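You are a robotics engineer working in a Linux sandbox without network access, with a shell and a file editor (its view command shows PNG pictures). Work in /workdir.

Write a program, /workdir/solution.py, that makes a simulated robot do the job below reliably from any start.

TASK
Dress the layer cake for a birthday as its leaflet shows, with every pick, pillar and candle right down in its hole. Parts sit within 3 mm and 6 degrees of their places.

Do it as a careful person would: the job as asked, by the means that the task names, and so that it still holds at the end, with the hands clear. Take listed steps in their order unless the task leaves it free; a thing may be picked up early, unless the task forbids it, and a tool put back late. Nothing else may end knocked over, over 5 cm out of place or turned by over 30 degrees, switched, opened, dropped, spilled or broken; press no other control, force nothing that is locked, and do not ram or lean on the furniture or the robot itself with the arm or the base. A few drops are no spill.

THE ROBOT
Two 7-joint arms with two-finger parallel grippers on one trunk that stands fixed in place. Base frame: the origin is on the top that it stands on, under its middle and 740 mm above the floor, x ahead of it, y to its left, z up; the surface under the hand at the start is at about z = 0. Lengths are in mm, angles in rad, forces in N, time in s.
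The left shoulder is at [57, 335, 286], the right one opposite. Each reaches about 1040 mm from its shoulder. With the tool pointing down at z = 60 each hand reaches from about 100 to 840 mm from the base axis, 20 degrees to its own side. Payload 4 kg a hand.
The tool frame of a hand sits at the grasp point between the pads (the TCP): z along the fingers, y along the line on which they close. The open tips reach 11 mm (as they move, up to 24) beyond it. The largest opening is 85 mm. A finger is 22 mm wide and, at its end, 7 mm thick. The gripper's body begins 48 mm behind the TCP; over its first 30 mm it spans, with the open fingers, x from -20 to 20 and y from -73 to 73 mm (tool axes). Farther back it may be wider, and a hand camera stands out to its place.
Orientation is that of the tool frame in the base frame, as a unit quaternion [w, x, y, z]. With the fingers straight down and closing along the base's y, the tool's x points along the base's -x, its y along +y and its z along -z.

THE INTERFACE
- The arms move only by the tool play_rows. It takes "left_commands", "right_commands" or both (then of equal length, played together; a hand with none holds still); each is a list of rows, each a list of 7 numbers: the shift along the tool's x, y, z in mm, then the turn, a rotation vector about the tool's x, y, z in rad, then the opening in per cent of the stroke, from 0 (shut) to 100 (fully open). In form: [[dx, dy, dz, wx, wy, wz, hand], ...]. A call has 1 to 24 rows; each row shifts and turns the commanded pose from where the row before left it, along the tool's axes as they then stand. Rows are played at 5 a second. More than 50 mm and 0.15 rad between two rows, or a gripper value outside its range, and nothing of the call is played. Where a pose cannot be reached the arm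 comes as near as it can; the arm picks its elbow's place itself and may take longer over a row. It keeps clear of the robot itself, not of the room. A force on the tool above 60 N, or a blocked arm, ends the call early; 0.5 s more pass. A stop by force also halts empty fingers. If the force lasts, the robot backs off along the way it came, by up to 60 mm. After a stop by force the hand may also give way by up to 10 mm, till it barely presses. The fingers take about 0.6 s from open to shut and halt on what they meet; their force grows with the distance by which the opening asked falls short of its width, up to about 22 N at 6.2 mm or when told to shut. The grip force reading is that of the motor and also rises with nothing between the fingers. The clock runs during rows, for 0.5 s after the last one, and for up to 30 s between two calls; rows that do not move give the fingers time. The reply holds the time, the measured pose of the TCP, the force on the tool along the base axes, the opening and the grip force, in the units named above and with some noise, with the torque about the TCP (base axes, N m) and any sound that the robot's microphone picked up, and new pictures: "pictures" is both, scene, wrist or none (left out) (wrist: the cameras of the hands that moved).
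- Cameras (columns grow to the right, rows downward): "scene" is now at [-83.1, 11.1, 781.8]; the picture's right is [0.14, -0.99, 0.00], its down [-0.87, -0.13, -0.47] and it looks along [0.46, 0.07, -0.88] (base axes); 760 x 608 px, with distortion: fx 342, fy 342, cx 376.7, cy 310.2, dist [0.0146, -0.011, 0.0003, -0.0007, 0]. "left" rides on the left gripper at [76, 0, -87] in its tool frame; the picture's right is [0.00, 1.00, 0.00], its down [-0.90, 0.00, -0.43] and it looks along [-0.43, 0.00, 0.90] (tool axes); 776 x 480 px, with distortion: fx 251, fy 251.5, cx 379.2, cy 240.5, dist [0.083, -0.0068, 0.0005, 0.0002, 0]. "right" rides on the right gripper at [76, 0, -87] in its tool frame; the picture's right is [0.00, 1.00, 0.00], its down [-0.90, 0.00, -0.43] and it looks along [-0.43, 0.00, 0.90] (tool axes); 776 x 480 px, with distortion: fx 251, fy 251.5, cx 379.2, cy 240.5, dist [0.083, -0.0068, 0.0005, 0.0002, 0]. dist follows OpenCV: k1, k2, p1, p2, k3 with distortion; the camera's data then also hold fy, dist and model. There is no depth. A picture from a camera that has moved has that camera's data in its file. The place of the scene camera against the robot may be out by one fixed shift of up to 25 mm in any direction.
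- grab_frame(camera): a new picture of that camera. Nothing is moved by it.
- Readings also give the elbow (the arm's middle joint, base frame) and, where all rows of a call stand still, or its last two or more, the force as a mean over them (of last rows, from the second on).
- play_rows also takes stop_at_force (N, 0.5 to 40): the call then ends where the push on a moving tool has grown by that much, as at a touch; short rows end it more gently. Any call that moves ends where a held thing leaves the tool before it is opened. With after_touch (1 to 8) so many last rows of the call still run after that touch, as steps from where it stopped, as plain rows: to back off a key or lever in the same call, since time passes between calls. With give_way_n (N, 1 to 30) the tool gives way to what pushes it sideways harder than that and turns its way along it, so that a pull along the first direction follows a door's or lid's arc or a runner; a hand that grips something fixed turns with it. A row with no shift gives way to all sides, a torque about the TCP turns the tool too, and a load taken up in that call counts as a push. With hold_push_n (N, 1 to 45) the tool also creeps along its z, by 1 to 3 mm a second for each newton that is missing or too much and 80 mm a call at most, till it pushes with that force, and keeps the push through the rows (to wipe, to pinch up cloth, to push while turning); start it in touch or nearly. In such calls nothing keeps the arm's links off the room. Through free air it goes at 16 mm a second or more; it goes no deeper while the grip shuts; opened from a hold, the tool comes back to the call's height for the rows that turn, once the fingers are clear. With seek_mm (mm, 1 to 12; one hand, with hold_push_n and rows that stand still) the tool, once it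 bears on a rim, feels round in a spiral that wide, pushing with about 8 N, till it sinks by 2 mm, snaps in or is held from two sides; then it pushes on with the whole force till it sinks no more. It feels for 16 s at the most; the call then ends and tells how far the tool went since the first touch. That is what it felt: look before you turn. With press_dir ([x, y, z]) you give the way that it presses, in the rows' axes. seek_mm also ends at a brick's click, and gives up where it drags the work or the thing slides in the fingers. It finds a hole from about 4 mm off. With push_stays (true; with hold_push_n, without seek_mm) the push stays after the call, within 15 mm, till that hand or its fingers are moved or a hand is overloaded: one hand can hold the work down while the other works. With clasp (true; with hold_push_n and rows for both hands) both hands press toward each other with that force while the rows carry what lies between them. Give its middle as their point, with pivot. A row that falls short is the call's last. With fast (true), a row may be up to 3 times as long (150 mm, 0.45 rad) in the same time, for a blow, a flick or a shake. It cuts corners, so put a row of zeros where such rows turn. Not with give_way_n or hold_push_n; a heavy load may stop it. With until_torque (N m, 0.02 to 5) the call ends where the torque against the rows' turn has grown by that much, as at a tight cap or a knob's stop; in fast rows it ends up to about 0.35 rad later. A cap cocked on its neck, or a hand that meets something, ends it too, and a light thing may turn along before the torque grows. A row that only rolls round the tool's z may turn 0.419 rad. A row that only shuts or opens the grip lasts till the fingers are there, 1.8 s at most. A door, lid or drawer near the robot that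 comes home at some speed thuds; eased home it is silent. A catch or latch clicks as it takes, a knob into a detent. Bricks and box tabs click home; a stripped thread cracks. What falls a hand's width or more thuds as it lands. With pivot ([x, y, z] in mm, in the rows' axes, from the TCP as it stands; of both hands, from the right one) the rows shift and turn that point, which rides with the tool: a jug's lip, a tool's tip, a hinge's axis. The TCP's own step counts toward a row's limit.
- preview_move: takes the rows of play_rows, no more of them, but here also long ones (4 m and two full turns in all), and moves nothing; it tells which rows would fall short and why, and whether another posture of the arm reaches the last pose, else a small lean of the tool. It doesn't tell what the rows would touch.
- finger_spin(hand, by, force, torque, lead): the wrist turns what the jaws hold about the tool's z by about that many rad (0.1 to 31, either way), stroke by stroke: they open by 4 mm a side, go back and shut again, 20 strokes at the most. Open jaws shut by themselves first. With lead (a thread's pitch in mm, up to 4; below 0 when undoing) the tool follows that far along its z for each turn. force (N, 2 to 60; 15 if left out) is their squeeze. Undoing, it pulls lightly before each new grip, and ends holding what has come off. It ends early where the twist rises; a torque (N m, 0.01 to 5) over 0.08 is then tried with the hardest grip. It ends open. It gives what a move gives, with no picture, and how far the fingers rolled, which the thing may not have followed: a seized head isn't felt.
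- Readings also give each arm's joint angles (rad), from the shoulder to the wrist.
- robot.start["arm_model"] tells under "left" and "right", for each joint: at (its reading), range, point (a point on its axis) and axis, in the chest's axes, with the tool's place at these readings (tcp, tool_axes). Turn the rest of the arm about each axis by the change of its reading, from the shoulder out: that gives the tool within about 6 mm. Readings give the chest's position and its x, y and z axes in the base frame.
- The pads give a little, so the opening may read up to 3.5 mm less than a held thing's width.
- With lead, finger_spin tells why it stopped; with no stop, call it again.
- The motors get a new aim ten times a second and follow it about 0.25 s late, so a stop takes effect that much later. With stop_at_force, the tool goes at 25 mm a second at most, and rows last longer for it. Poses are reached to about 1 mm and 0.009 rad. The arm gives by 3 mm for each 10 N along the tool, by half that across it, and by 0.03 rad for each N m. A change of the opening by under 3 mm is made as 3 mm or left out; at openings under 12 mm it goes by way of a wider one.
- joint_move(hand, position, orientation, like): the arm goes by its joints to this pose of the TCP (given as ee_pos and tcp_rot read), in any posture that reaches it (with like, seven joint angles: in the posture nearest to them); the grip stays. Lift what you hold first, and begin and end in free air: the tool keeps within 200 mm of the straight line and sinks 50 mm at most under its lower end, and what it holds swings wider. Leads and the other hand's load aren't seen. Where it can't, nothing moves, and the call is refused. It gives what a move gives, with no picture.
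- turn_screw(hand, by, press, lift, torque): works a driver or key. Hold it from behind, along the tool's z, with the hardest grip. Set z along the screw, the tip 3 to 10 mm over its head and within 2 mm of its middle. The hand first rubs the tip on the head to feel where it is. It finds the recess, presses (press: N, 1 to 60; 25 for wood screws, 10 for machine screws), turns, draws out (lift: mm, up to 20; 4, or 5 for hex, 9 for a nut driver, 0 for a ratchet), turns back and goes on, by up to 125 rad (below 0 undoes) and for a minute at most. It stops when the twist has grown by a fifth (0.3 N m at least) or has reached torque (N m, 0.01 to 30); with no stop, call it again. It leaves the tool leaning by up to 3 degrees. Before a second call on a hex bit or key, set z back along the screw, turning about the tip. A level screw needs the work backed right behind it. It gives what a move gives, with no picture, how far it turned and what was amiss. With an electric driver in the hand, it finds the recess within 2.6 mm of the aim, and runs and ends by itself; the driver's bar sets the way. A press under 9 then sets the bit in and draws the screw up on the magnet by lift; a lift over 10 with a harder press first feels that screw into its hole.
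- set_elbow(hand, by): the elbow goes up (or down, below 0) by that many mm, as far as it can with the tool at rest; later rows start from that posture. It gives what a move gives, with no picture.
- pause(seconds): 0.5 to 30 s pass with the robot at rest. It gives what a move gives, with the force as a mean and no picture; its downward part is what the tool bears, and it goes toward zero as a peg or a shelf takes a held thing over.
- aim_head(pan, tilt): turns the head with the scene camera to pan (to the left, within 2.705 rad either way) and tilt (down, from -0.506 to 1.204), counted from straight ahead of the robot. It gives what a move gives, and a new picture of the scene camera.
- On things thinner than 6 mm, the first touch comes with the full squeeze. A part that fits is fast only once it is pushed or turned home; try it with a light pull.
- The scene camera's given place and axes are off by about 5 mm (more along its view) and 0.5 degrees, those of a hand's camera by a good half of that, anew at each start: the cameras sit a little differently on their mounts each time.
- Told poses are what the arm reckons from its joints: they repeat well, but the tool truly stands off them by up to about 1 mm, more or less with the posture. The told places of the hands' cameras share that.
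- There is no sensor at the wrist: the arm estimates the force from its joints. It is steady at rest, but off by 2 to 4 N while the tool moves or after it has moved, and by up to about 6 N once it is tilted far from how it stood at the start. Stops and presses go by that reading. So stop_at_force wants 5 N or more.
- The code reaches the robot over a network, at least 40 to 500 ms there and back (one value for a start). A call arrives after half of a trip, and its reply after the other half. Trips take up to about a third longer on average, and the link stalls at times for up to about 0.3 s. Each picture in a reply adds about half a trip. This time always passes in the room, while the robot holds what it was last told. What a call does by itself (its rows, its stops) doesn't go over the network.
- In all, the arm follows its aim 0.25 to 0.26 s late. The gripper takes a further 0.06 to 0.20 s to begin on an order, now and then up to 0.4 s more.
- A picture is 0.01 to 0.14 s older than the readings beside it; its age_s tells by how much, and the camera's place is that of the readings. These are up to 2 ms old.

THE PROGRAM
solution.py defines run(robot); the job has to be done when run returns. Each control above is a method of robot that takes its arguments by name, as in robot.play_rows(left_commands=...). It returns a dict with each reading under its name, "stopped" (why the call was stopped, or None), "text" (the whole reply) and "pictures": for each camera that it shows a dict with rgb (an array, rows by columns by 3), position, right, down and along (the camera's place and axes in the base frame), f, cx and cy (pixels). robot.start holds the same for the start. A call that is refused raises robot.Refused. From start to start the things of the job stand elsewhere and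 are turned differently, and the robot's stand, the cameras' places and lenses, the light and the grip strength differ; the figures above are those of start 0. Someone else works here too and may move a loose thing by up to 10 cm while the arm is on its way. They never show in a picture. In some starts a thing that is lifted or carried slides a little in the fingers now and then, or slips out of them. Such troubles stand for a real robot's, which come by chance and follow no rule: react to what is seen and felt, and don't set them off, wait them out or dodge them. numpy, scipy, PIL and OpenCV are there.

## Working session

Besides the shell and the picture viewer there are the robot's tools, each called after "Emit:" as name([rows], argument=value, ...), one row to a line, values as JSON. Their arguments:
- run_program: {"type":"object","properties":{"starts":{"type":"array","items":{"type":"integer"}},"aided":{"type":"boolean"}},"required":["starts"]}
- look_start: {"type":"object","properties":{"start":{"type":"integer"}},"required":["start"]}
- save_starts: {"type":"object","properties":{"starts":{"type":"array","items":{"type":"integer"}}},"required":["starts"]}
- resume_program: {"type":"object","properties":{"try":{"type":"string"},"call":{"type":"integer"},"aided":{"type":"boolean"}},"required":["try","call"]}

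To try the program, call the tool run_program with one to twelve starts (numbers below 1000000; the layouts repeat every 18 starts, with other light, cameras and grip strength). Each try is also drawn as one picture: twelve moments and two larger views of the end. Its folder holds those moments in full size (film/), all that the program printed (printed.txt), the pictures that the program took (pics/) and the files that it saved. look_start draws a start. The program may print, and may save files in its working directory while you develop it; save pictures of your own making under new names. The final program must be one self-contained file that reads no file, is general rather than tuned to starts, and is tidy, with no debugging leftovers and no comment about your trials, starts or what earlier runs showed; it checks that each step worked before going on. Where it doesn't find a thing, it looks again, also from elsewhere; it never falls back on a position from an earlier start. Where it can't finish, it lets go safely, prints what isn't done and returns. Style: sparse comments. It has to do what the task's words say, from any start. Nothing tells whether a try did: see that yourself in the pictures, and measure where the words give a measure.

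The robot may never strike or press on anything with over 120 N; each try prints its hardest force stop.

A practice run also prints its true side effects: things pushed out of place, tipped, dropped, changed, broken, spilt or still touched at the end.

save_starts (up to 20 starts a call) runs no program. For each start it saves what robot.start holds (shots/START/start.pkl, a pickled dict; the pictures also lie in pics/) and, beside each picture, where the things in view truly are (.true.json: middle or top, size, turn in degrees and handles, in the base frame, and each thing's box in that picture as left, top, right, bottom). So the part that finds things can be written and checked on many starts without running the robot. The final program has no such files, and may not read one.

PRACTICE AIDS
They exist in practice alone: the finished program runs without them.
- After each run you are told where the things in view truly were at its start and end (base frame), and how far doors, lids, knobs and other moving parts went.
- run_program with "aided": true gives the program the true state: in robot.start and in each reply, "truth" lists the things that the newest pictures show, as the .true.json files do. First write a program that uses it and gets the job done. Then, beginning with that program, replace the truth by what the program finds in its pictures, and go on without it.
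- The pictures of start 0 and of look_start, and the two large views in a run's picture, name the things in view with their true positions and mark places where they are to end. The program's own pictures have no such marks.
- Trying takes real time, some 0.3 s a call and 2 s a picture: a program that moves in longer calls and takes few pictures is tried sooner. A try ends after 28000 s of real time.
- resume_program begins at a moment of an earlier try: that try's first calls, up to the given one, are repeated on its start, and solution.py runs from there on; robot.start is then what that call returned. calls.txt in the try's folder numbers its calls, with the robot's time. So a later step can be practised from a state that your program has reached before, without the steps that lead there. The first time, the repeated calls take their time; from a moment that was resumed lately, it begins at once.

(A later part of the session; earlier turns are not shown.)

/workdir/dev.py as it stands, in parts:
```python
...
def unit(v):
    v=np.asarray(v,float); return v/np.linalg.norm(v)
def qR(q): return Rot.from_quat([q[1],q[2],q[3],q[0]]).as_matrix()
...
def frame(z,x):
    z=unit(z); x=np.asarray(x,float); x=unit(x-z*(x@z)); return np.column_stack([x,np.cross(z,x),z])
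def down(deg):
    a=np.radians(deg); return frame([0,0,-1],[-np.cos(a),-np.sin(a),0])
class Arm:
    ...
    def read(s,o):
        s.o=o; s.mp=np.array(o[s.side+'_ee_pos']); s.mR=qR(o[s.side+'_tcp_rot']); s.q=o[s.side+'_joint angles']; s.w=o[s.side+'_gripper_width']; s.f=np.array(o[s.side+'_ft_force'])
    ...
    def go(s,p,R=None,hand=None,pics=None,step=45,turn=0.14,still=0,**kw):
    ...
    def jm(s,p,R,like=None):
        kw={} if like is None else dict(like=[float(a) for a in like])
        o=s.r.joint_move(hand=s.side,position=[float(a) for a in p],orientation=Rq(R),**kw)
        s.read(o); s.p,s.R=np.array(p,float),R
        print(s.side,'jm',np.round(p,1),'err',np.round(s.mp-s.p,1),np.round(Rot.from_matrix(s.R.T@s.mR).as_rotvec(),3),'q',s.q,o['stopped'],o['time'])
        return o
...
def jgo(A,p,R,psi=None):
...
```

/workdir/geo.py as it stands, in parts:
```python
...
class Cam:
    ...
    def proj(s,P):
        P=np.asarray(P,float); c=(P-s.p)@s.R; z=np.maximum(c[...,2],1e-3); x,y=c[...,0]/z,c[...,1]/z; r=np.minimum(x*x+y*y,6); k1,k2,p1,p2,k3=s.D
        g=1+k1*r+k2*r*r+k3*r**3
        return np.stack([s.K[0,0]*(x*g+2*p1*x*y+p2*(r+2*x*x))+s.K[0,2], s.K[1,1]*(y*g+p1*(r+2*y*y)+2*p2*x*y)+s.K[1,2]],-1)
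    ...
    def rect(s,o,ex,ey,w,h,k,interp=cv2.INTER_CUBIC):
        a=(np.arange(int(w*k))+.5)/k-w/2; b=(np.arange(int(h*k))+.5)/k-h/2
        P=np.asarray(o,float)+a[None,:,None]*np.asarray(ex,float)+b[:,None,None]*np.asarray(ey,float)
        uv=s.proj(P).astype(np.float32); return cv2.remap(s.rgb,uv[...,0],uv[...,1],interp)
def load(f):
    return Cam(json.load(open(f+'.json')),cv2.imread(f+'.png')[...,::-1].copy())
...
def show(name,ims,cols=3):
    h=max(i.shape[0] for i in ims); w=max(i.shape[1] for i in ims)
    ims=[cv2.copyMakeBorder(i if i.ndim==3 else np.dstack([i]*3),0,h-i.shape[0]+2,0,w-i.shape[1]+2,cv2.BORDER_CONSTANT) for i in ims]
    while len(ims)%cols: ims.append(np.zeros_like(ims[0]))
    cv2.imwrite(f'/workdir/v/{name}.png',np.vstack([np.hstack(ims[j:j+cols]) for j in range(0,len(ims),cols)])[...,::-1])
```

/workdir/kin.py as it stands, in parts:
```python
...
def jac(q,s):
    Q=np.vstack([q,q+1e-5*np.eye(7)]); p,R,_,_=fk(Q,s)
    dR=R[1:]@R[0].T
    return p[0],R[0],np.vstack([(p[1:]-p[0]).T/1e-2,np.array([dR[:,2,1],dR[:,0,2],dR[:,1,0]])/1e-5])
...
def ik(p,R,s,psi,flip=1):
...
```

View /workdir/v/a.png

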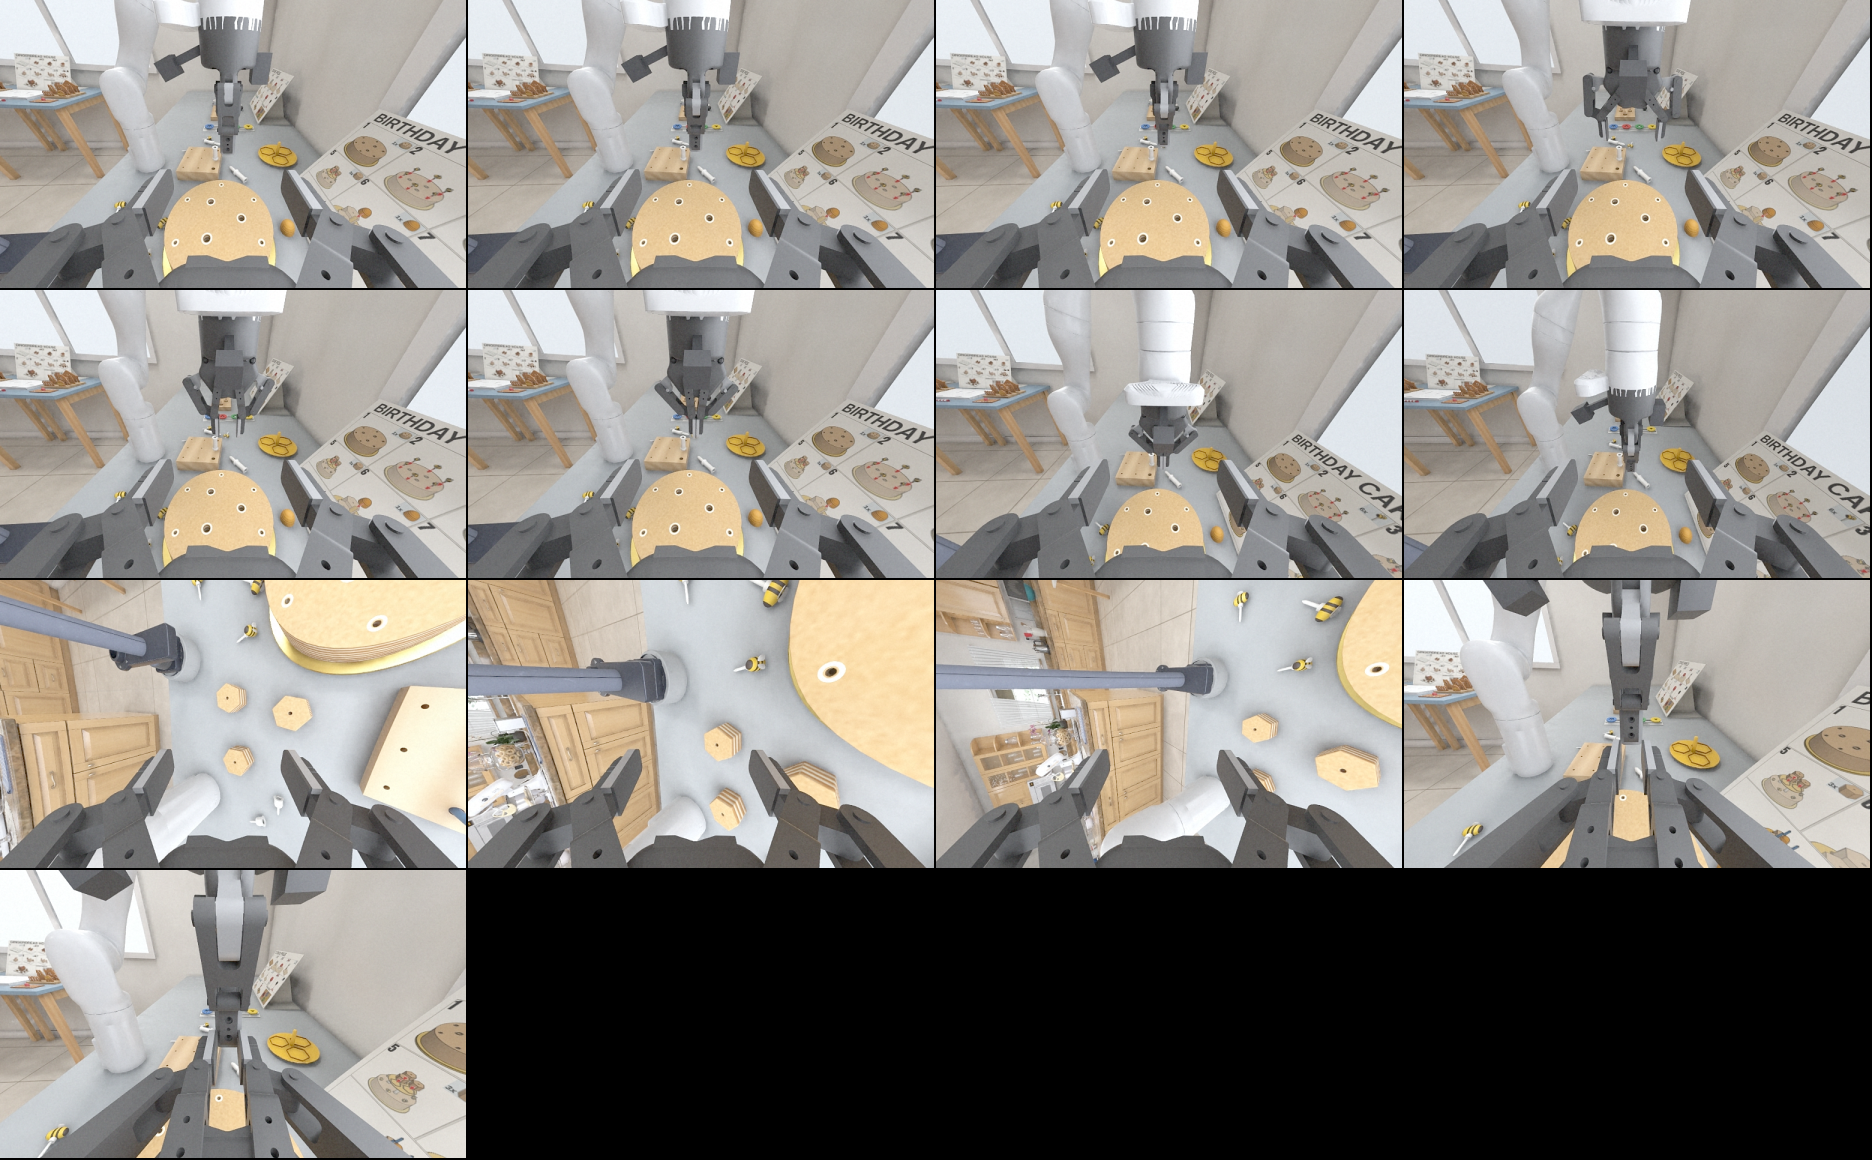

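```bash
cd /workdir; cat > cal1.py <<'EOF'
from geo import *
import pickle,sys
from scipy.optimize import least_squares
from scipy.spatial.transform import Rotation as Rot
from scipy.ndimage import map_coordinates
from dev import qR
np.set_printoptions(precision=2,suppress=True,linewidth=200)
log=pickle.load(open('runs/006_start0/log.pkl','rb'))
def holes(x,y,a,r1,r2,z):
    t=a+np.radians([0,120,240,30,90,150,210,270,330]); r=np.array([r1]*3+[r2]*6)
    return np.column_stack([x+r*np.cos(t),y+r*np.sin(t),np.full(9,z)])
def ring(c,P,r):
    B=c.rgb[...,2].astype(np.float32); P=P.copy()
    for it,span in enumerate((6,2.5,1.5,1.5)):
        if it==0:
            im=c.rect(P,[1,0,0],[0,1,0],40,40,3)[...,2].astype(np.float32); n=int((r+2)*3); yy,xx=np.mgrid[-n:n+1,-n:n+1]/3; rr=np.hypot(xx,yy)
            m=cv2.matchTemplate(im,((rr<r)&(rr>r-2.5)).astype(np.float32),cv2.TM_CCOEFF_NORMED); _,v,_,l=cv2.minMaxLoc(m)
            if v<.5: return None
            P[:2]+=(np.array(l)+n+.5)/3-20; continue
        t=np.linspace(0,2*np.pi,48,endpoint=False); d=np.column_stack([np.cos(t),np.sin(t),0*t]); rs=r+np.linspace(-span,span,41)
        uv=c.proj(P+d[:,None]*rs[:,None]); v=map_coordinates(cv2.GaussianBlur(B,(0,0),.7),[uv[...,1],uv[...,0]],order=1)
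        g=np.maximum(-np.gradient(v,axis=1),0)**3; e=(g*rs).sum(1)/(g.sum(1)+1e-9)
        sol=least_squares(lambda x:x[0]*d[:,0]+x[1]*d[:,1]+x[2]-e,[0,0,r],loss='soft_l1',f_scale=.1); P[:2]+=sol.x[:2]; r=sol.x[2]
    if np.abs(sol.fun).mean()>.2: return None
    return c.proj(P),r
obs={'left':[],'right':[]}; rs=[]
for tag,side,o,o2 in log:
    if tag!='cal': continue
    c=Cam(o['pictures'][side]); H=holes(335,60,0,48,93,78)
    R=qR(o2[side+'_tcp_rot']); p=np.array(o2[side+'_ee_pos'])
    if len(obs[side])<10: print(side,(c.p-p)@R,(R.T@c.R).round(4).tolist())
    for i,P in enumerate(H):
        uv=c.proj(P)
        if not(25<uv[0]<750 and 20<uv[1]<270): continue
        r=ring(c,P,9.5 if i<3 else 5.3)
        if r: obs[side].append((c,i,r[0])); rs.append((i<3,r[1]))
rs=np.array(rs); print(np.median(rs[rs[:,0]>0,1]),np.median(rs[rs[:,0]<1,1]))
import copy
def fix(c,x):
    c=copy.copy(c); c.p=c.p+c.R@x[:3]; c.R=c.R@Rot.from_rotvec(x[3:6]/1000).as_matrix()
    if len(x)>6: c.K=c.K.copy(); c.K[0,0]+=x[6]; c.K[1,1]+=x[6]; c.K[:2,2]+=x[7:9]
    return c
if __name__=='__main__':
  for side in obs:
   for nf in (6,9):
    def res(x):
        H=holes(*x[:6]); return np.concatenate([fix(c,x[6:]).proj(H[i])-uv for c,i,uv in obs[side]]+[x[6:9]/30,[(x[5]-78)/5]])
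    s=least_squares(res,[335,60,0,48,93,78]+[0]*nf); print(side,len(obs[side]),s.x,'rms',s.fun.std(), np.sqrt(np.diag(np.linalg.inv(s.jac.T@s.jac)))*s.fun.std())
    r=s.fun[:-4].reshape(-1,2); ids=np.array([id(o[0]) for o in obs[side]])
    print([ (r[ids==k].mean(0).round(2).tolist(),r[ids==k].std(0).mean().round(2).item()) for k in dict.fromkeys(ids)])
EOF
python3 cal1.py
```

```text
left [ 76.9    0.43 -87.5 ] [[-0.0011, -0.9032, -0.4292], [1.0, -0.0004, -0.0017], [0.0013, -0.4292, 0.9032]]
left [ 76.87   0.83 -87.05] [[-0.0009, -0.9026, -0.4305], [1.0, 0.0001, -0.0022], [0.002, -0.4305, 0.9026]]
right [ 76.62  -0.15 -86.34] [[-0.001, -0.9021, -0.4316], [1.0, -0.0007, -0.001], [0.0006, -0.4316, 0.9021]]
right [ 77.6   -0.06 -85.8 ] [[0.0002, -0.9023, -0.4311], [1.0, 0.0011, -0.0017], [0.002, -0.4311, 0.9023]]
right [ 76.48  -0.45 -86.39] [[-0.0004, -0.9024, -0.4309], [1.0, 0.0003, -0.0016], [0.0016, -0.4309, 0.9024]]
right [ 75.87  -0.29 -86.38] [[-0.0015, -0.9026, -0.4304], [1.0, -0.0019, 0.0004], [-0.0012, -0.4304, 0.9026]]
10.389612124672734 6.416521370746212
left 46 [334.31  60.29   0.    46.17  92.35  78.9   -0.19   1.52  -5.59  -3.48   1.11   2.12] rms 0.11682215403913632 [0.01 0.02 0.   0.12 0.23 0.06 0.17 0.14 0.51 0.57 1.04 1.68]
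[([-0.01, 0.04], 0.05), ([-0.09, -0.07], 0.07), ([-0.02, 0.02], 0.04), ([-0.16, 0.14], 0.05), ([0.01, 0.01], 0.12), ([0.18, -0.09], 0.04), ([-0.07, -0.0], 0.11), ([0.15, -0.0], 0.03)]
left 46 [334.31  60.3    0.    46.06  92.15  78.9   -0.3    1.5   -5.6   -3.41  -0.28   2.06   0.64  -0.55   0.06] rms 0.10608708975445273 [0.01 0.01 0.   0.14 0.27 0.06 0.16 0.13 0.46 0.91 1.   1.54 0.46 0.14 0.3 ]
[([-0.04, 0.0], 0.04), ([-0.05, -0.04], 0.03), ([-0.03, 0.0], 0.03), ([-0.17, 0.14], 0.04), ([0.0, 0.03], 0.09), ([0.16, -0.09], 0.06), ([-0.1, -0.01], 0.08), ([0.16, -0.01], 0.04)]Traceback (most recent call last):
  File "/workdir/cal1.py", line 48, in <module>
    s=least_squares(res,[335,60,0,48,93,78]+[0]*nf); print(side,len(obs[side]),s.x,'rms',s.fun.std(), np.sqrt(np.diag(np.linalg.inv(s.jac.T@s.jac)))*s.fun.std())
                                                                                                                      ~~~~~~~~~~~~~^^^^^^^^^^^^^^^
    ainv = _umath_linalg.inv(a, signature=signature)
    raise LinAlgError("Singular matrix")
numpy.linalg.LinAlgError: Singular matrix
```

```bash
cd /workdir; python3 -c "
from geo import *
import glob,pickle
log=pickle.load(open('runs/006_start0/log.pkl','rb'))
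print([(l[0],l[1]) for l in log]); print(log[0][2].keys(), log[0][2]['text'])
ims=[l[2]['pictures'][l[1]]['rgb'] for l in log if l[0]=='cal']
ims=[cv2.resize(i,None,fx=.4,fy=.4,interpolation=cv2.INTER_AREA) for i in ims]
show('a',ims,4)
"
```

```text
[('cal', 'left'), ('cal', 'left'), ('cal', 'left'), ('cal', 'left'), ('cal', 'left'), ('cal', 'left'), ('cal', 'left'), ('cal', 'left'), ('cal', 'right'), ('cal', 'right'), ('cal', 'right'), ('cal', 'right'), ('cal', 'right'), ('cal', 'right'), ('cal', 'right'), ('cal', 'right'), ('side', 'right'), ('side', 'right'), ('side', 'right'), ('front', 'right'), ('front', 'right'), ('front', 'right'), ('front', 'right'), ('side', 'right'), ('trunk', 'right'), ('trunk', 'right'), ('trunk', 'right')]
dict_keys(['stopped', 'text', 'taken', 'pictures']) taken
```

View /workdir/v/a.png

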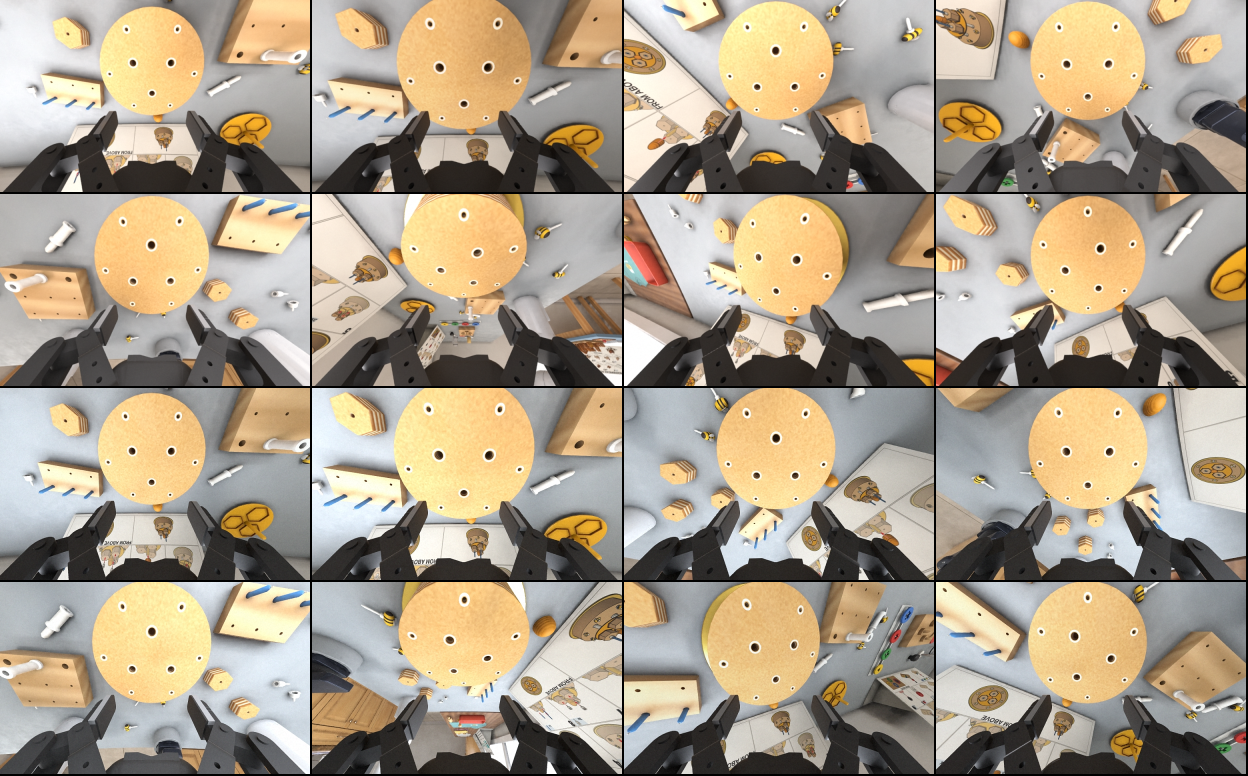

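```bash
cd /workdir; sed -i 's/9.5 if i<3 else 5.3/10.4 if i<3 else 6.4/; s/holes(335,60,0,48,93,78)/holes(335,60,0,46,92,78)/; s/rr>r-2.5/rr>r-3.2/' cal1.py; python3 cal1.py | tail -10; cat >> geo.py <<'EOF'
def grid(im,w,h,k,step=10,x0=None,y0=None,sx=1,sy=1):
    im=im.copy(); x0=-w/2 if x0 is None else x0; y0=-h/2 if y0 is None else y0
    for ax,(o,L,sg) in enumerate(((x0,w,sx),(y0,h,sy))):
        for v in range(-1000,1000,step):
            t=(v-o)*sg
            if 0<=t<L:
                p=int(t*k); ov=im.copy()
                if ax==0: cv2.line(ov,(p,0),(p,im.shape[0]),(255,0,0),1); cv2.putText(im,str(v),(p+1,12),0,.38,(0,0,255),1)
                else: cv2.line(ov,(0,p),(im.shape[1],p),(255,0,0),1); cv2.putText(im,str(v),(1,p-2),0,.38,(0,0,255),1)
                im=cv2.addWeighted(im,.7,ov,.3,0)
    return im
EOF
```

```text
right [ 77.6   -0.06 -85.8 ] [[0.0002, -0.9023, -0.4311], [1.0, 0.0011, -0.0017], [0.002, -0.4311, 0.9023]]
10.389621329884239 6.503189927177483
left 61 [334.31  60.29   0.    46.21  92.41  78.97  -0.2    1.53  -5.8   -3.65   1.21   1.85] rms 0.11962170524318673 [0.01 0.01 0.   0.1  0.2  0.05 0.15 0.12 0.43 0.47 0.91 1.42]
[([0.02, 0.02], 0.05), ([-0.09, -0.07], 0.06), ([-0.03, -0.0], 0.06), ([-0.17, 0.16], 0.06), ([0.04, 0.01], 0.13), ([0.17, -0.06], 0.06), ([-0.07, -0.01], 0.11), ([0.16, -0.0], 0.05)]
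left 61 [334.31  60.29   0.    46.09  92.21  78.92  -0.26   1.5   -5.76  -3.52  -0.12   1.76   0.66  -0.48   0.06] rms 0.10971525036192135 [0.01 0.01 0.   0.12 0.23 0.05 0.14 0.11 0.4  0.68 0.88 1.31 0.36 0.12 0.24]
[([-0.01, -0.0], 0.03), ([-0.07, -0.03], 0.03), ([-0.03, -0.01], 0.05), ([-0.18, 0.15], 0.04), ([0.04, 0.0], 0.12), ([0.16, -0.08], 0.05), ([-0.09, -0.01], 0.09), ([0.15, -0.01], 0.04)]
right 62 [334.9   59.81  -0.    46.37  92.79  77.96  -0.27   1.2    0.09   2.75   3.31  -4.41] rms 0.24799419571192582 [0.02 0.03 0.   0.19 0.37 0.1  0.28 0.23 0.8  0.89 1.81 2.84]
[([-0.05, -0.01], 0.12), ([-0.19, 0.57], 0.14), ([0.09, 0.13], 0.07), ([-0.12, 0.14], 0.08), ([-0.13, 0.05], 0.09), ([0.09, -0.15], 0.13), ([0.34, -0.19], 0.12), ([-0.02, -0.4], 0.14)]
right 62 [334.92  59.82  -0.    47.09  94.13  78.25  -0.3    1.22  -0.34   6.57   1.4   -4.25  -3.29  -0.59  -1.82] rms 0.22419551662206913 [0.02 0.02 0.   0.23 0.45 0.11 0.26 0.21 0.73 1.33 1.7  2.58 0.68 0.22 0.45]
[([-0.08, 0.05], 0.07), ([-0.16, 0.42], 0.1), ([0.1, 0.14], 0.09), ([-0.12, 0.14], 0.06), ([-0.15, 0.04], 0.08), ([0.08, -0.12], 0.2), ([0.32, -0.18], 0.15), ([-0.04, -0.39], 0.1)]
```

```bash
cd /workdir; cat > m0.py <<'EOF'
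from geo import *
import copy,pickle
from scipy.spatial.transform import Rotation as Rot
from dev import qR,unit
np.set_printoptions(precision=2,suppress=True,linewidth=200)
X={'left':np.array([-0.2,1.5,-5.1,-3.65,1.2,1.85]),'right':np.array([-0.27,1.2,0.7,2.75,3.3,-4.4])}
def fix(c,side):
    x=X[side]; c=copy.copy(c); c.p=c.p+c.R@x[:3]; c.R=c.R@Rot.from_rotvec(x[3:6]/1000).as_matrix(); return c
def ld(run,f): return fix(load(f'runs/{run}/pics/{f}'),f.split('_')[1])
def gam(i,g=.55): return ((i/255.)**g*255).astype(np.uint8)
EOF
python3 -c "
from m0 import *
log=pickle.load(open('runs/006_start0/log.pkl','rb'))
ims=[]
for k in (17,19,20):
    tag,side,o,o2=log[k]; c=fix(Cam(o['pictures']['right']),'right'); p=np.array([350,100,260.])
    im=gam(c.rect(p+[0,0,70],[-1,0,0],[0,0,1],220 if k==17 else 180,220,3.1))
    ims.append(grid(im,220 if k==17 else 180,220,3.1,20,y0=40,sy=-1)[:,:])
show('a',ims,3)
ims=[]
r='004_start0'
def top(f,p,ang,w,h,k,step=5):
    a=np.radians(ang); ex=np.array([np.cos(a),np.sin(a),0]); return grid(ld(r,f).rect(p,ex,np.cross(ex,[0,0,1]),w,h,k),w,h,k,step)
ims.append(top('028_right',[244,-297,8],90,50,30,16))
ims.append(top('044_left',[387,270,11],128,100,40,8))
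ims.append(top('051_left',[337,472,8],75,60,40,13))
ims.append(top('056_left',[175,102,8],-32,60,40,13))
show('b',ims,2)
"
```

```text
(no output)
```

View /workdir/v/a.png

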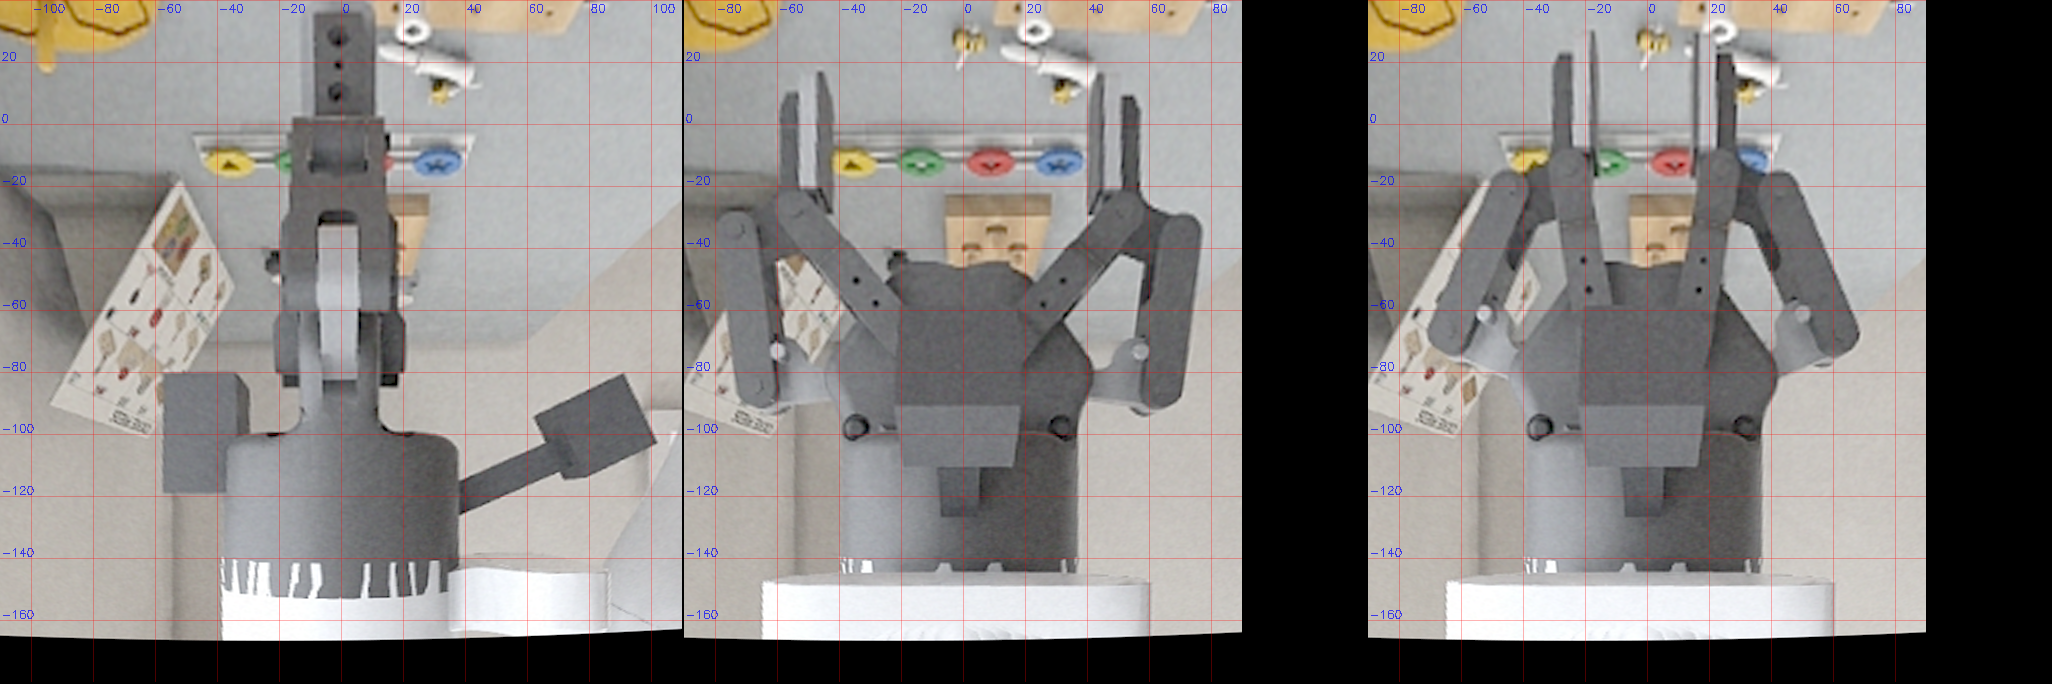

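View /workdir/v/b.png

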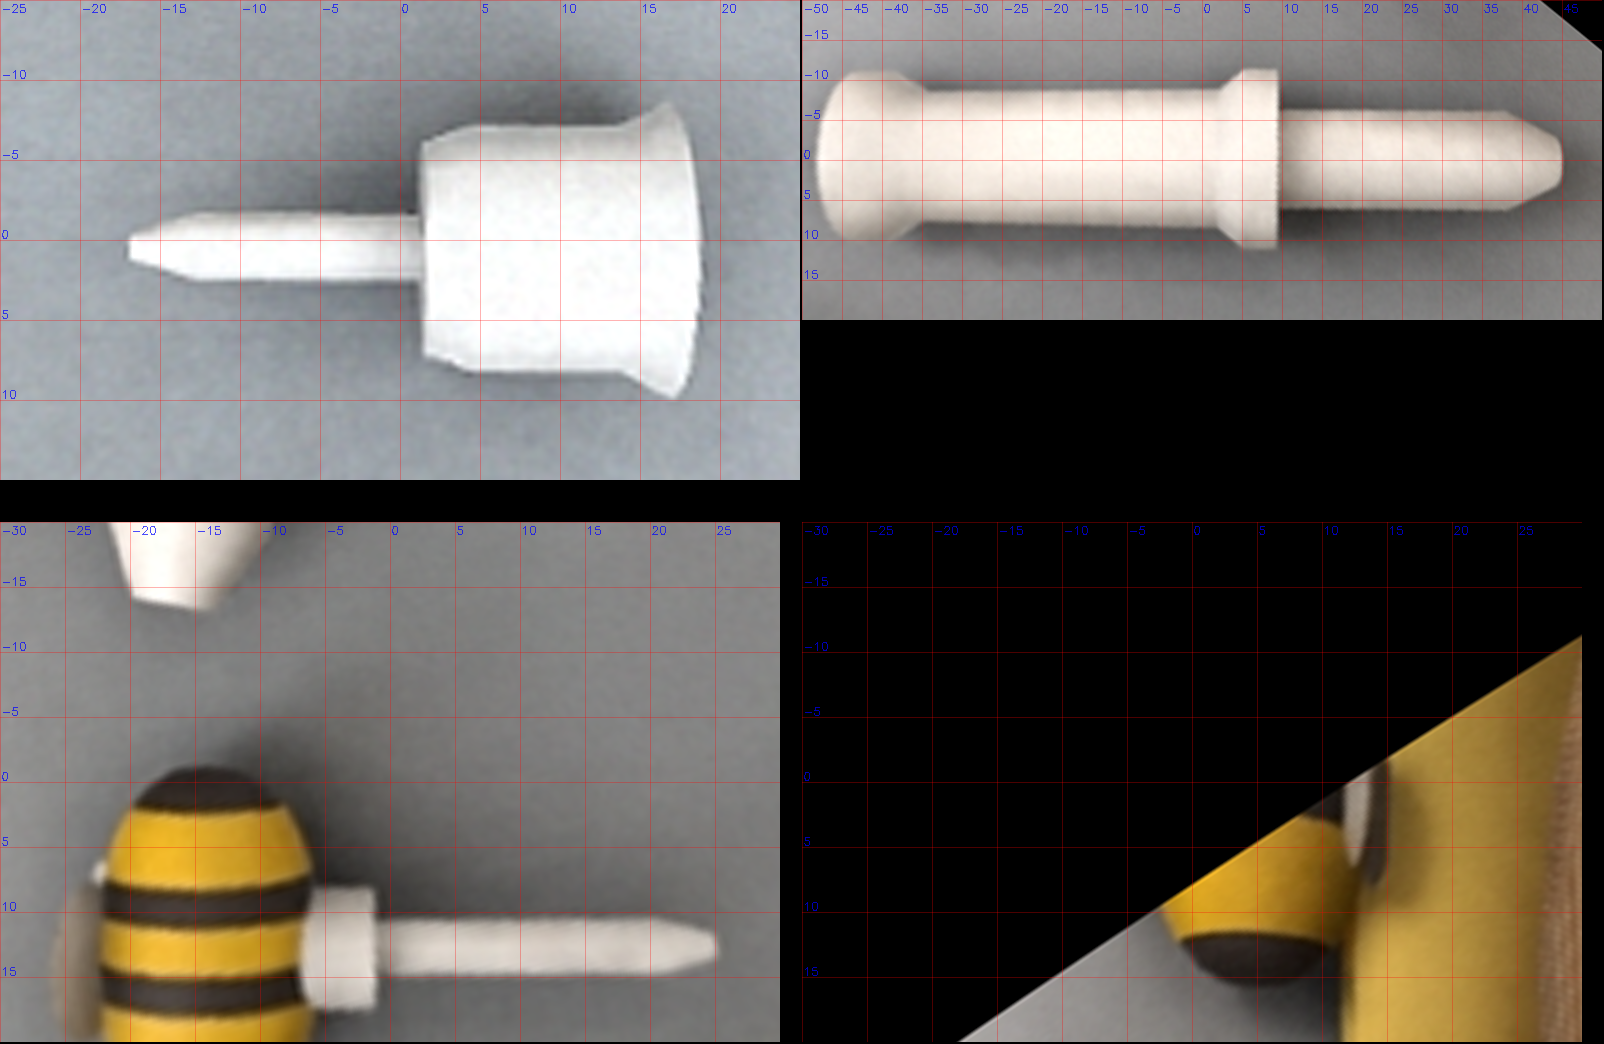

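```bash
cd /workdir; python3 -c "
from m0 import *
log=pickle.load(open('runs/006_start0/log.pkl','rb'))
C=[fix(Cam(l[2]['pictures'][l[1]]),l[1]) for l in log]
r='004_start0'
def top(c,p,ang,w,h,k,step=10):
    a=np.radians(ang); ex=np.array([np.cos(a),np.sin(a),0]); return grid(c.rect(p,ex,np.cross(ex,[0,0,1]),w,h,k),w,h,k,step)
def side(c,p,w,h,k,step=10,g=1):
    p=np.array(p,float); d=p-c.p; d[2]=0; d=unit(d); ex=np.cross(d,[0,0,1]); return grid(gam(c.rect(p,ex,[0,0,-1],w,h,k),g),w,h,k,step,y0=p[2]+h/2,sy=-1)
ims=[top(C[4],[260,317,42],-94,190,170,3),top(ld(r,'024_right'),[410,-163,21],-100,190,120,3),top(ld(r,'048_left'),[560,385,12],-119,180,170,3),
 side(C[24],[0,0,200],300,400,1.3,20,.6),side(C[25],[0,0,200],300,400,1.3,20,.6),side(ld(r,'041_left'),[560,385,40],180,130,3)]
show('a',ims,3)
"
```

```text
(no output)
```

View /workdir/v/a.png

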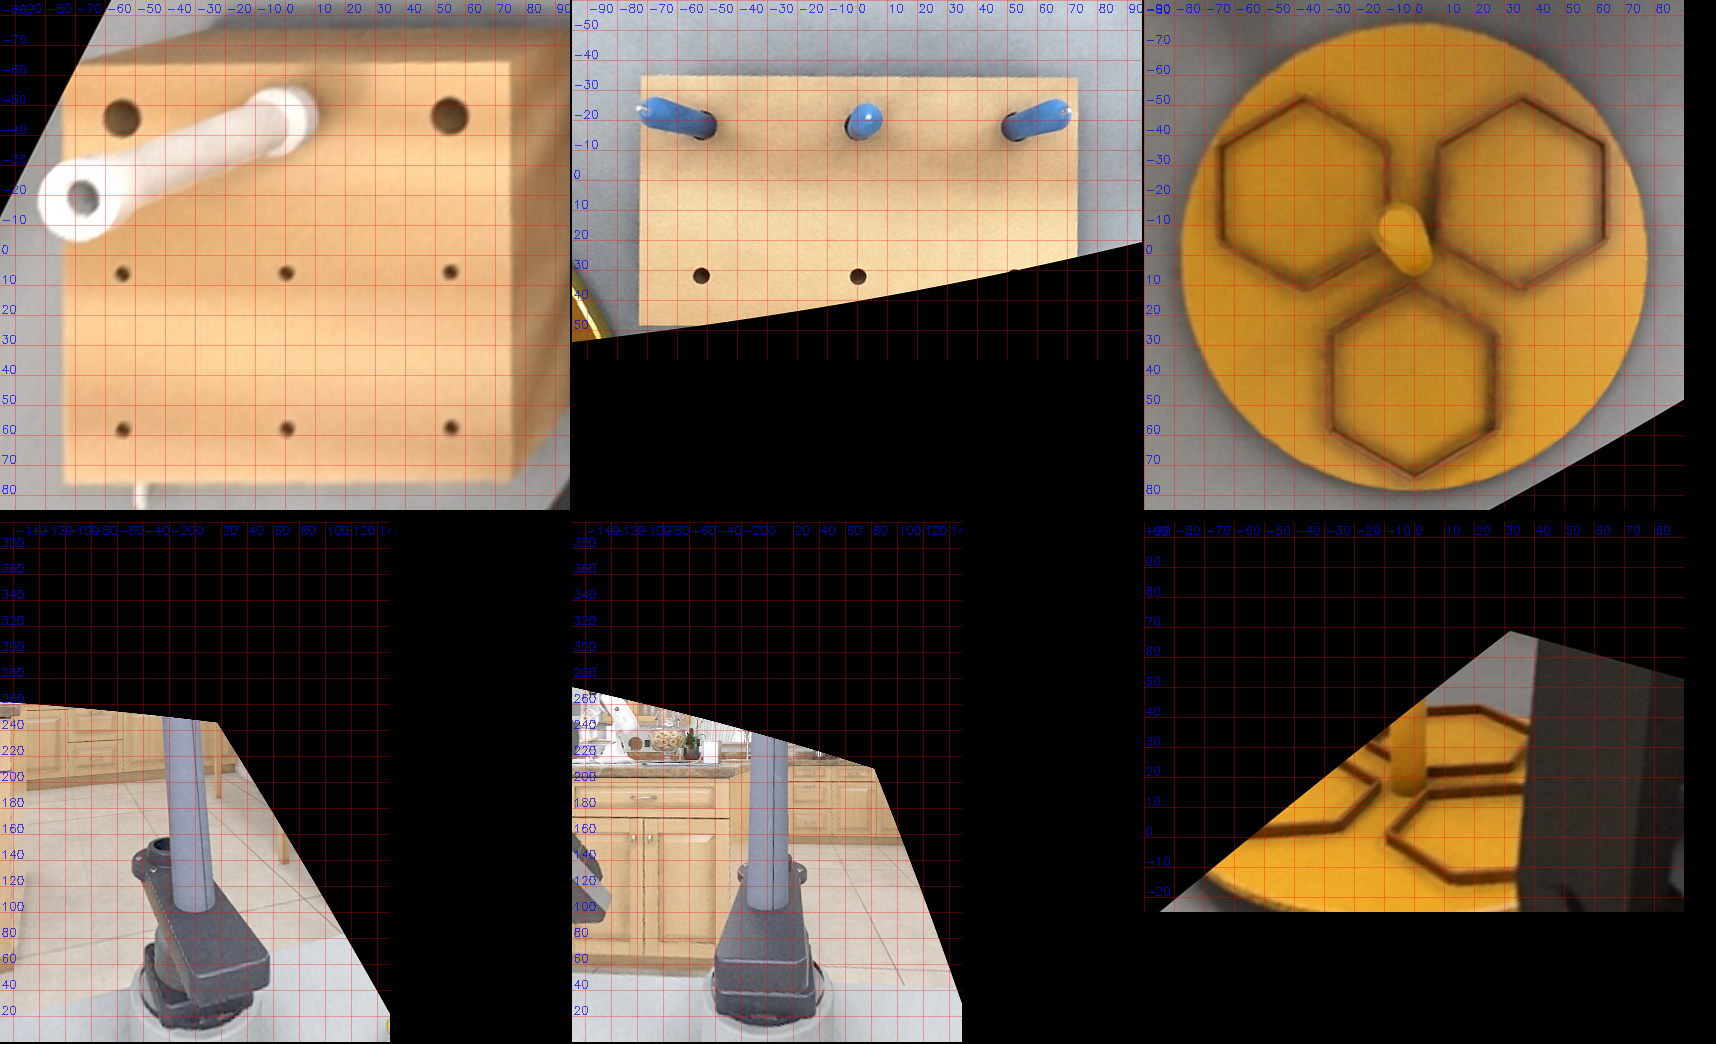

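```bash
cd /workdir; python3 -c "
from m0 import *
r='004_start0'
a,b,c=ld(r,'035_right'),ld(r,'008_right'),load('shots/0/pics/000_right')
print(tri([a,b,c],[(245/.6,(613-580)/.6),((533-468)/.6,130/.6),(605,178)]))
"
cat >> dev.py <<'EOF'
def sync(A):
    A.p,A.R=A.mp.copy(),A.mR.copy()
def grip(A,w,n=5):
    o=A.go(A.p,hand=100*w/85.,still=n); print('   grip',w,'->',A.w,o[A.side+'_grip_force']); return o
EOF
cat > solution.py <<'EOF'
import sys,os,time
sys.path.insert(0,'/workdir')
from dev import *
def run(robot):
    L,R=Arm(robot,'left'),Arm(robot,'right')
    log=[]
    def snap(A,tag):
        robot.pause(seconds=.5)
        o=robot.grab_frame(camera=A.side)
        log.append((tag,A.side,o,L.o,R.o)); pickle.dump(log,open('log.pkl','wb'))
    def T(o,n): print([(t['centre'],t['yaw'],t['tilt']) for t in o['truth'] if n in t['name']])
    jgo(R,[400,-300,300],down(0))
    jgo(L,[560,385,200],down(0)); grip(L,35); L.go([560,385,66]); grip(L,0); L.go([560,385,260],step=25)
    jgo(L,[380,160,330],down(0))
    jgo(R,[380,0,200],frame([0,1,0.15],[0,0,1])); snap(R,'plate')
    R.go([380,30,240],frame([0,1,-0.1],[0,0,1])); snap(R,'plate')
    snap(L,'plate own')
    R.go([380,-100,260]); jgo(R,[400,-300,300],down(0))
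    jgo(L,[560,385,200],down(0)); L.go([560,385,67],step=20); T(grip(L,35),'plate'); L.go([560,385,250])
    jgo(L,[380,200,300],down(0))
    jgo(L,[380,60,240],frame([0,-1,-0.1],[0,0,-1])) if 0 else None
    jgo(L,[380,120,220],frame([0,-1,-0.1],[0,0,1]))
    for name,p,z,yaw in (('candle',[427,-166],62,0),('hive',[490,42],28,0)):
        jgo(R,p+[200],down(yaw)); grip(R,30 if name=='candle' else 55); R.go(p+[z],step=25); grip(R,0); R.go(p+[200],step=25)
        jgo(R,[380,-30,310],down(0)); L.go([380,10,220],frame([0,-1,-0.1],[0,0,1])); snap(L,name)
        L.go([380,0,180],frame([0,-1,0.2],[0,0,1])); snap(L,name); snap(R,name+' own')
        L.go([380,220,250],frame([0,-1,-0.1],[0,0,1]))
        jgo(R,p+[200],down(yaw)); R.go(p+[z+1],step=25); T(grip(R,55),'candle'); R.go(p+[200])
    jgo(L,[380,300,300],down(0))
    jgo(R,[262,-119,150],down(-12)); grip(R,70); R.go([262,-119,36])
    for w in (56,52,48,44): T(grip(R,w),'hex'); R.go([262,-119,56],pics='wrist'); T(R.o,'hex'); R.go([262,-119,36]); grip(R,62)
    R.go([262,-119,200])
    jgo(L,[200,200,250],frame([-.35,-.4,-.8],[1,0,0])); snap(L,'trunk')
    jgo(L,[100,110,250],frame([-.1,-.6,-.8],[-1,0,0])); snap(L,'trunk')
    jgo(L,[250,330,420],frame([0,-.2,-1],[-1,0,0])); snap(L,'trunk')
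EOF
```

```text
[498.22  82.46   9.12]
```

```bash
cd /workdir; sed -i 's/\[490,42\]/[497,81]/' solution.py
```

```text
(no output)
```

Emit:
run_program(starts=[0], aided=true)

```text
start 0: the program crashed; ended at 15 s after 8 calls; force stops 0; side effects: party plate is still touched; picture: runs/007_start0/film.png
truly, at the start (base frame, mm): layer cake middle [335.0, 60.0, 39.0], turned -90.0 degrees; cake pillar middle [281.0, 478.0, 11.0], turned -116.0 degrees; cake pillar middle [307.0, 314.0, 50.0], turned -94.0 degrees; cake pillar middle [387.0, 270.0, 11.0], turned 38.0 degrees; honeycomb plate middle [560.0, 385.0, 37.0], turned -119.0 degrees; hexagon cake middle [262.0, -119.0, 18.0], turned -102.0 degrees; candle holder middle [244.0, -297.0, 8.0], turned 180.0 degrees; birthday candle middle [436.0, -116.0, 36.0], turned -100.0 degrees; hexagon cake middle [146.0, -93.0, 18.0], turned -114.0 degrees; candle holder middle [409.0, -283.0, 8.0], turned -93.0 degrees; birthday candle middle [427.0, -166.0, 36.0], turned -100.0 degrees; hexagon cake middle [164.0, -220.0, 18.0], turned 29.0 degrees; candle holder middle [202.0, -346.0, 8.0], turned 116.0 degrees; birthday candle middle [418.0, -215.0, 36.0], turned -100.0 degrees; sugar bee middle [175.0, 102.0, 8.0], turned -122.0 degrees; sugar bee middle [248.0, 524.0, 8.0], turned -68.0 degrees
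truly, at the end (base frame, mm): layer cake middle [335.0, 60.0, 39.0], turned -90.0 degrees; cake pillar middle [281.0, 478.0, 11.0], turned -116.0 degrees; cake pillar middle [307.0, 314.0, 50.0], turned -94.0 degrees; cake pillar middle [387.0, 270.0, 11.0], turned 38.0 degrees; honeycomb plate middle [380.0, 160.0, 301.0], turned -119.0 degrees; hexagon cake middle [262.0, -119.0, 18.0], turned -102.0 degrees; candle holder middle [244.0, -297.0, 8.0], turned 180.0 degrees; birthday candle middle [436.0, -116.0, 36.0], turned -100.0 degrees; hexagon cake middle [146.0, -93.0, 18.0], turned -114.0 degrees; candle holder middle [409.0, -283.0, 8.0], turned -93.0 degrees; birthday candle middle [427.0, -166.0, 36.0], turned -100.0 degrees; hexagon cake middle [164.0, -220.0, 18.0], turned 29.0 degrees; candle holder middle [202.0, -346.0, 8.0], turned 116.0 degrees; birthday candle middle [418.0, -215.0, 36.0], turned -100.0 degrees; sugar bee middle [175.0, 102.0, 8.0], turned -122.0 degrees; sugar bee middle [248.0, 524.0, 8.0], turned -68.0 degrees
right jm [ 400 -300  300] err [-0.4 -0.4  0.2] [-0.002  0.    -0.002] q [-0.97, 0.412, -1.45, 1.752, 0.417, 1.356, 2.581] None 2.2
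   dq 0.58 dt 2.2 like [-1.03  0.37 -1.5   1.78  0.38  1.35  2.59]
left jm [560 385 200] err [ 0.3 -0.1 -0.1] [ 0.004 -0.002 -0.002] q [-0.668, 0.787, -1.054, 1.445, 0.689, 1.307, 2.705] None 4.3
   dq 0.44 dt 4.3 like [-0.68  0.75 -1.04  1.47  0.66  1.3   2.72]
left go [560. 385. 200.] err [ 0.3 -0.1 -0.1] [ 0.002 -0.002 -0.002] w 34.9 f [ 0.6 -0.1 -0.1] q [-0.668, 0.787, -1.054, 1.445, 0.691, 1.306, 2.704] None
   grip 35 -> 34.9 0.1
left go [560 385  66] err [ 0.1 -0.5  0. ] [ 0.002 -0.002 -0.002] w 34.9 f [0.1 0.7 0.7] q [-0.618, 0.949, -0.911, 1.606, 0.85, 1.023, 2.581] None
left go [560. 385.  66.] err [-0.3 -0.4 -0.3] [ 0.002 -0.002 -0.002] w 12.2 f [0.  0.8 0.4] q [-0.618, 0.951, -0.911, 1.607, 0.85, 1.023, 2.581] None
   grip 0 -> 12.2 21.7
left go [560 385 260] err [ 0.  -0.3 -0.5] [ 0.002 -0.002 -0.002] w 12.2 f [-0.3 -0.2 -2. ] q [-0.658, 0.719, -1.066, 1.33, 0.62, 1.44, 2.768] None
left jm [380 160 330] err [-0.1 -0.2 -0.3] [0.004 0.002 0.   ] q [-0.482, 0.401, -1.365, 1.618, 0.393, 1.445, 2.224] None 14.6
   dq 0.54 dt 2.3 like [-0.54  0.37 -1.42  1.64  0.37  1.45  2.22]
Traceback (most recent call last):
  File "solution.py", line 15, in run
    jgo(R,[380,0,200],frame([0,1,0.15],[0,0,1])); snap(R,'plate')
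    ~~~^^^^^^^^^^^^^^^^^^^^^^^^^^^^^^^^^^^^^^^^^
  File "/workdir/dev.py", line 53, in jgo
    o=A.jm(p,R,like=q); print('   dq',np.abs(np.array(A.q)-q0).max().round(2),'dt',round(o['time']-t0,1),'like',q.round(2))
  File "/workdir/dev.py", line 41, in jm
    o=s.r.joint_move(hand=s.side,position=[float(a) for a in p],orientation=Rq(R),**kw)
Refused: it found no way there; nothing moved
```

```bash
cd /workdir; python3 -c "
from dev import *
np.set_printoptions(precision=2,suppress=True)
for s,p,z,x in ((-1,[380,0,200],[0,1,.15],[0,0,1]),(-1,[440,60,200],[-.1,1,.1],[0,0,1]),(-1,[440,60,200],[-.1,1,.1],[1,0,0]),(-1,[440,60,240],[-.1,1,.1],[-1,0,0]),(1,[440,0,240],[-.1,-1,.1],[-1,0,0])):
    print(ik(p,frame(z,x),s,np.radians([0,30,60])))
"

```

```text
[[ 0.07  1.14  0.    2.2  -1.61  1.73 -2.94]
 [-0.32  1.24 -0.51  2.2  -1.51  1.22 -2.95]
 [-0.62  1.49 -0.93  2.2  -1.36  0.71 -3.03]]
[[ 0.2   1.09  0.    1.9  -1.69  1.65  3.  ]
 [-0.18  1.19 -0.55  1.9  -1.47  1.18  3.  ]
 [-0.44  1.44 -1.    1.9  -1.16  0.71  2.85]]
[[ 0.2   1.09  0.    1.9  -1.69  1.65  1.43]
 [-0.18  1.19 -0.55  1.9  -1.47  1.18  1.44]
 [-0.44  1.44 -1.    1.9  -1.16  0.71  1.29]]
[[ 0.2   0.99  0.    1.94 -1.69  1.65 -1.78]
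 [-0.2   1.1  -0.59  1.94 -1.49  1.16 -1.77]
 [-0.46  1.36 -1.06  1.94 -1.2   0.69 -1.9 ]]
[[ 0.06  0.99 -0.    1.96 -1.55  1.68 -1.76]
 [-0.34  1.09 -0.59  1.96 -1.34  1.19 -1.82]
 [-0.61  1.36 -1.06  1.96 -1.02  0.74 -2.04]]
```

```bash
cd /workdir; python3 - <<'EOF'
s=open('solution.py').read()
s=s.replace("jgo(R,[380,0,200],frame([0,1,0.15],[0,0,1])); snap(R,'plate')","jgo(R,[450,40,260],frame([0,1,0.15],[1,0,0])); R.go([455,50,225]); snap(R,'plate')")
s=s.replace("R.go([380,30,240],frame([0,1,-0.1],[0,0,1])); snap(R,'plate')","R.go([455,50,285],frame([0,1,0],[1,0,0])); snap(R,'plate')")
s=s.replace("R.go([380,-100,260]); jgo","R.go([450,-100,285]); jgo")
s=s.replace("    jgo(L,[380,60,240],frame([0,-1,-0.1],[0,0,-1])) if 0 else None\n","")
s=s.replace("jgo(L,[380,120,220],frame([0,-1,-0.1],[0,0,1]))","jgo(L,[460,220,290],frame([0,-1,0],[1,0,0]))")
s=s.replace("L.go([380,10,220],frame([0,-1,-0.1],[0,0,1]))","L.go([456,-10,270],frame([0,-1,0],[1,0,0]))")
s=s.replace("L.go([380,0,180],frame([0,-1,0.2],[0,0,1]))","L.go([456,-10,225],frame([0,-1,0.2],[1,0,0]))")
s=s.replace("L.go([380,220,250],frame([0,-1,-0.1],[0,0,1]))","L.go([460,220,290],frame([0,-1,0],[1,0,0]))")
s=s.replace("jgo(R,[380,-30,310],down(0));","jgo(R,[380,-30,310],down(0));")
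open('solution.py','w').write(s)
s=open('dev.py').read()
s=s.replace("    o=A.jm(p,R,like=q); print(","    try: o=A.jm(p,R,like=q)\n    except Exception as e: print('REFUSED',p,q.round(2),e); return\n    print(")
open('dev.py','w').write(s)
EOF
```

```text
(no output)
```

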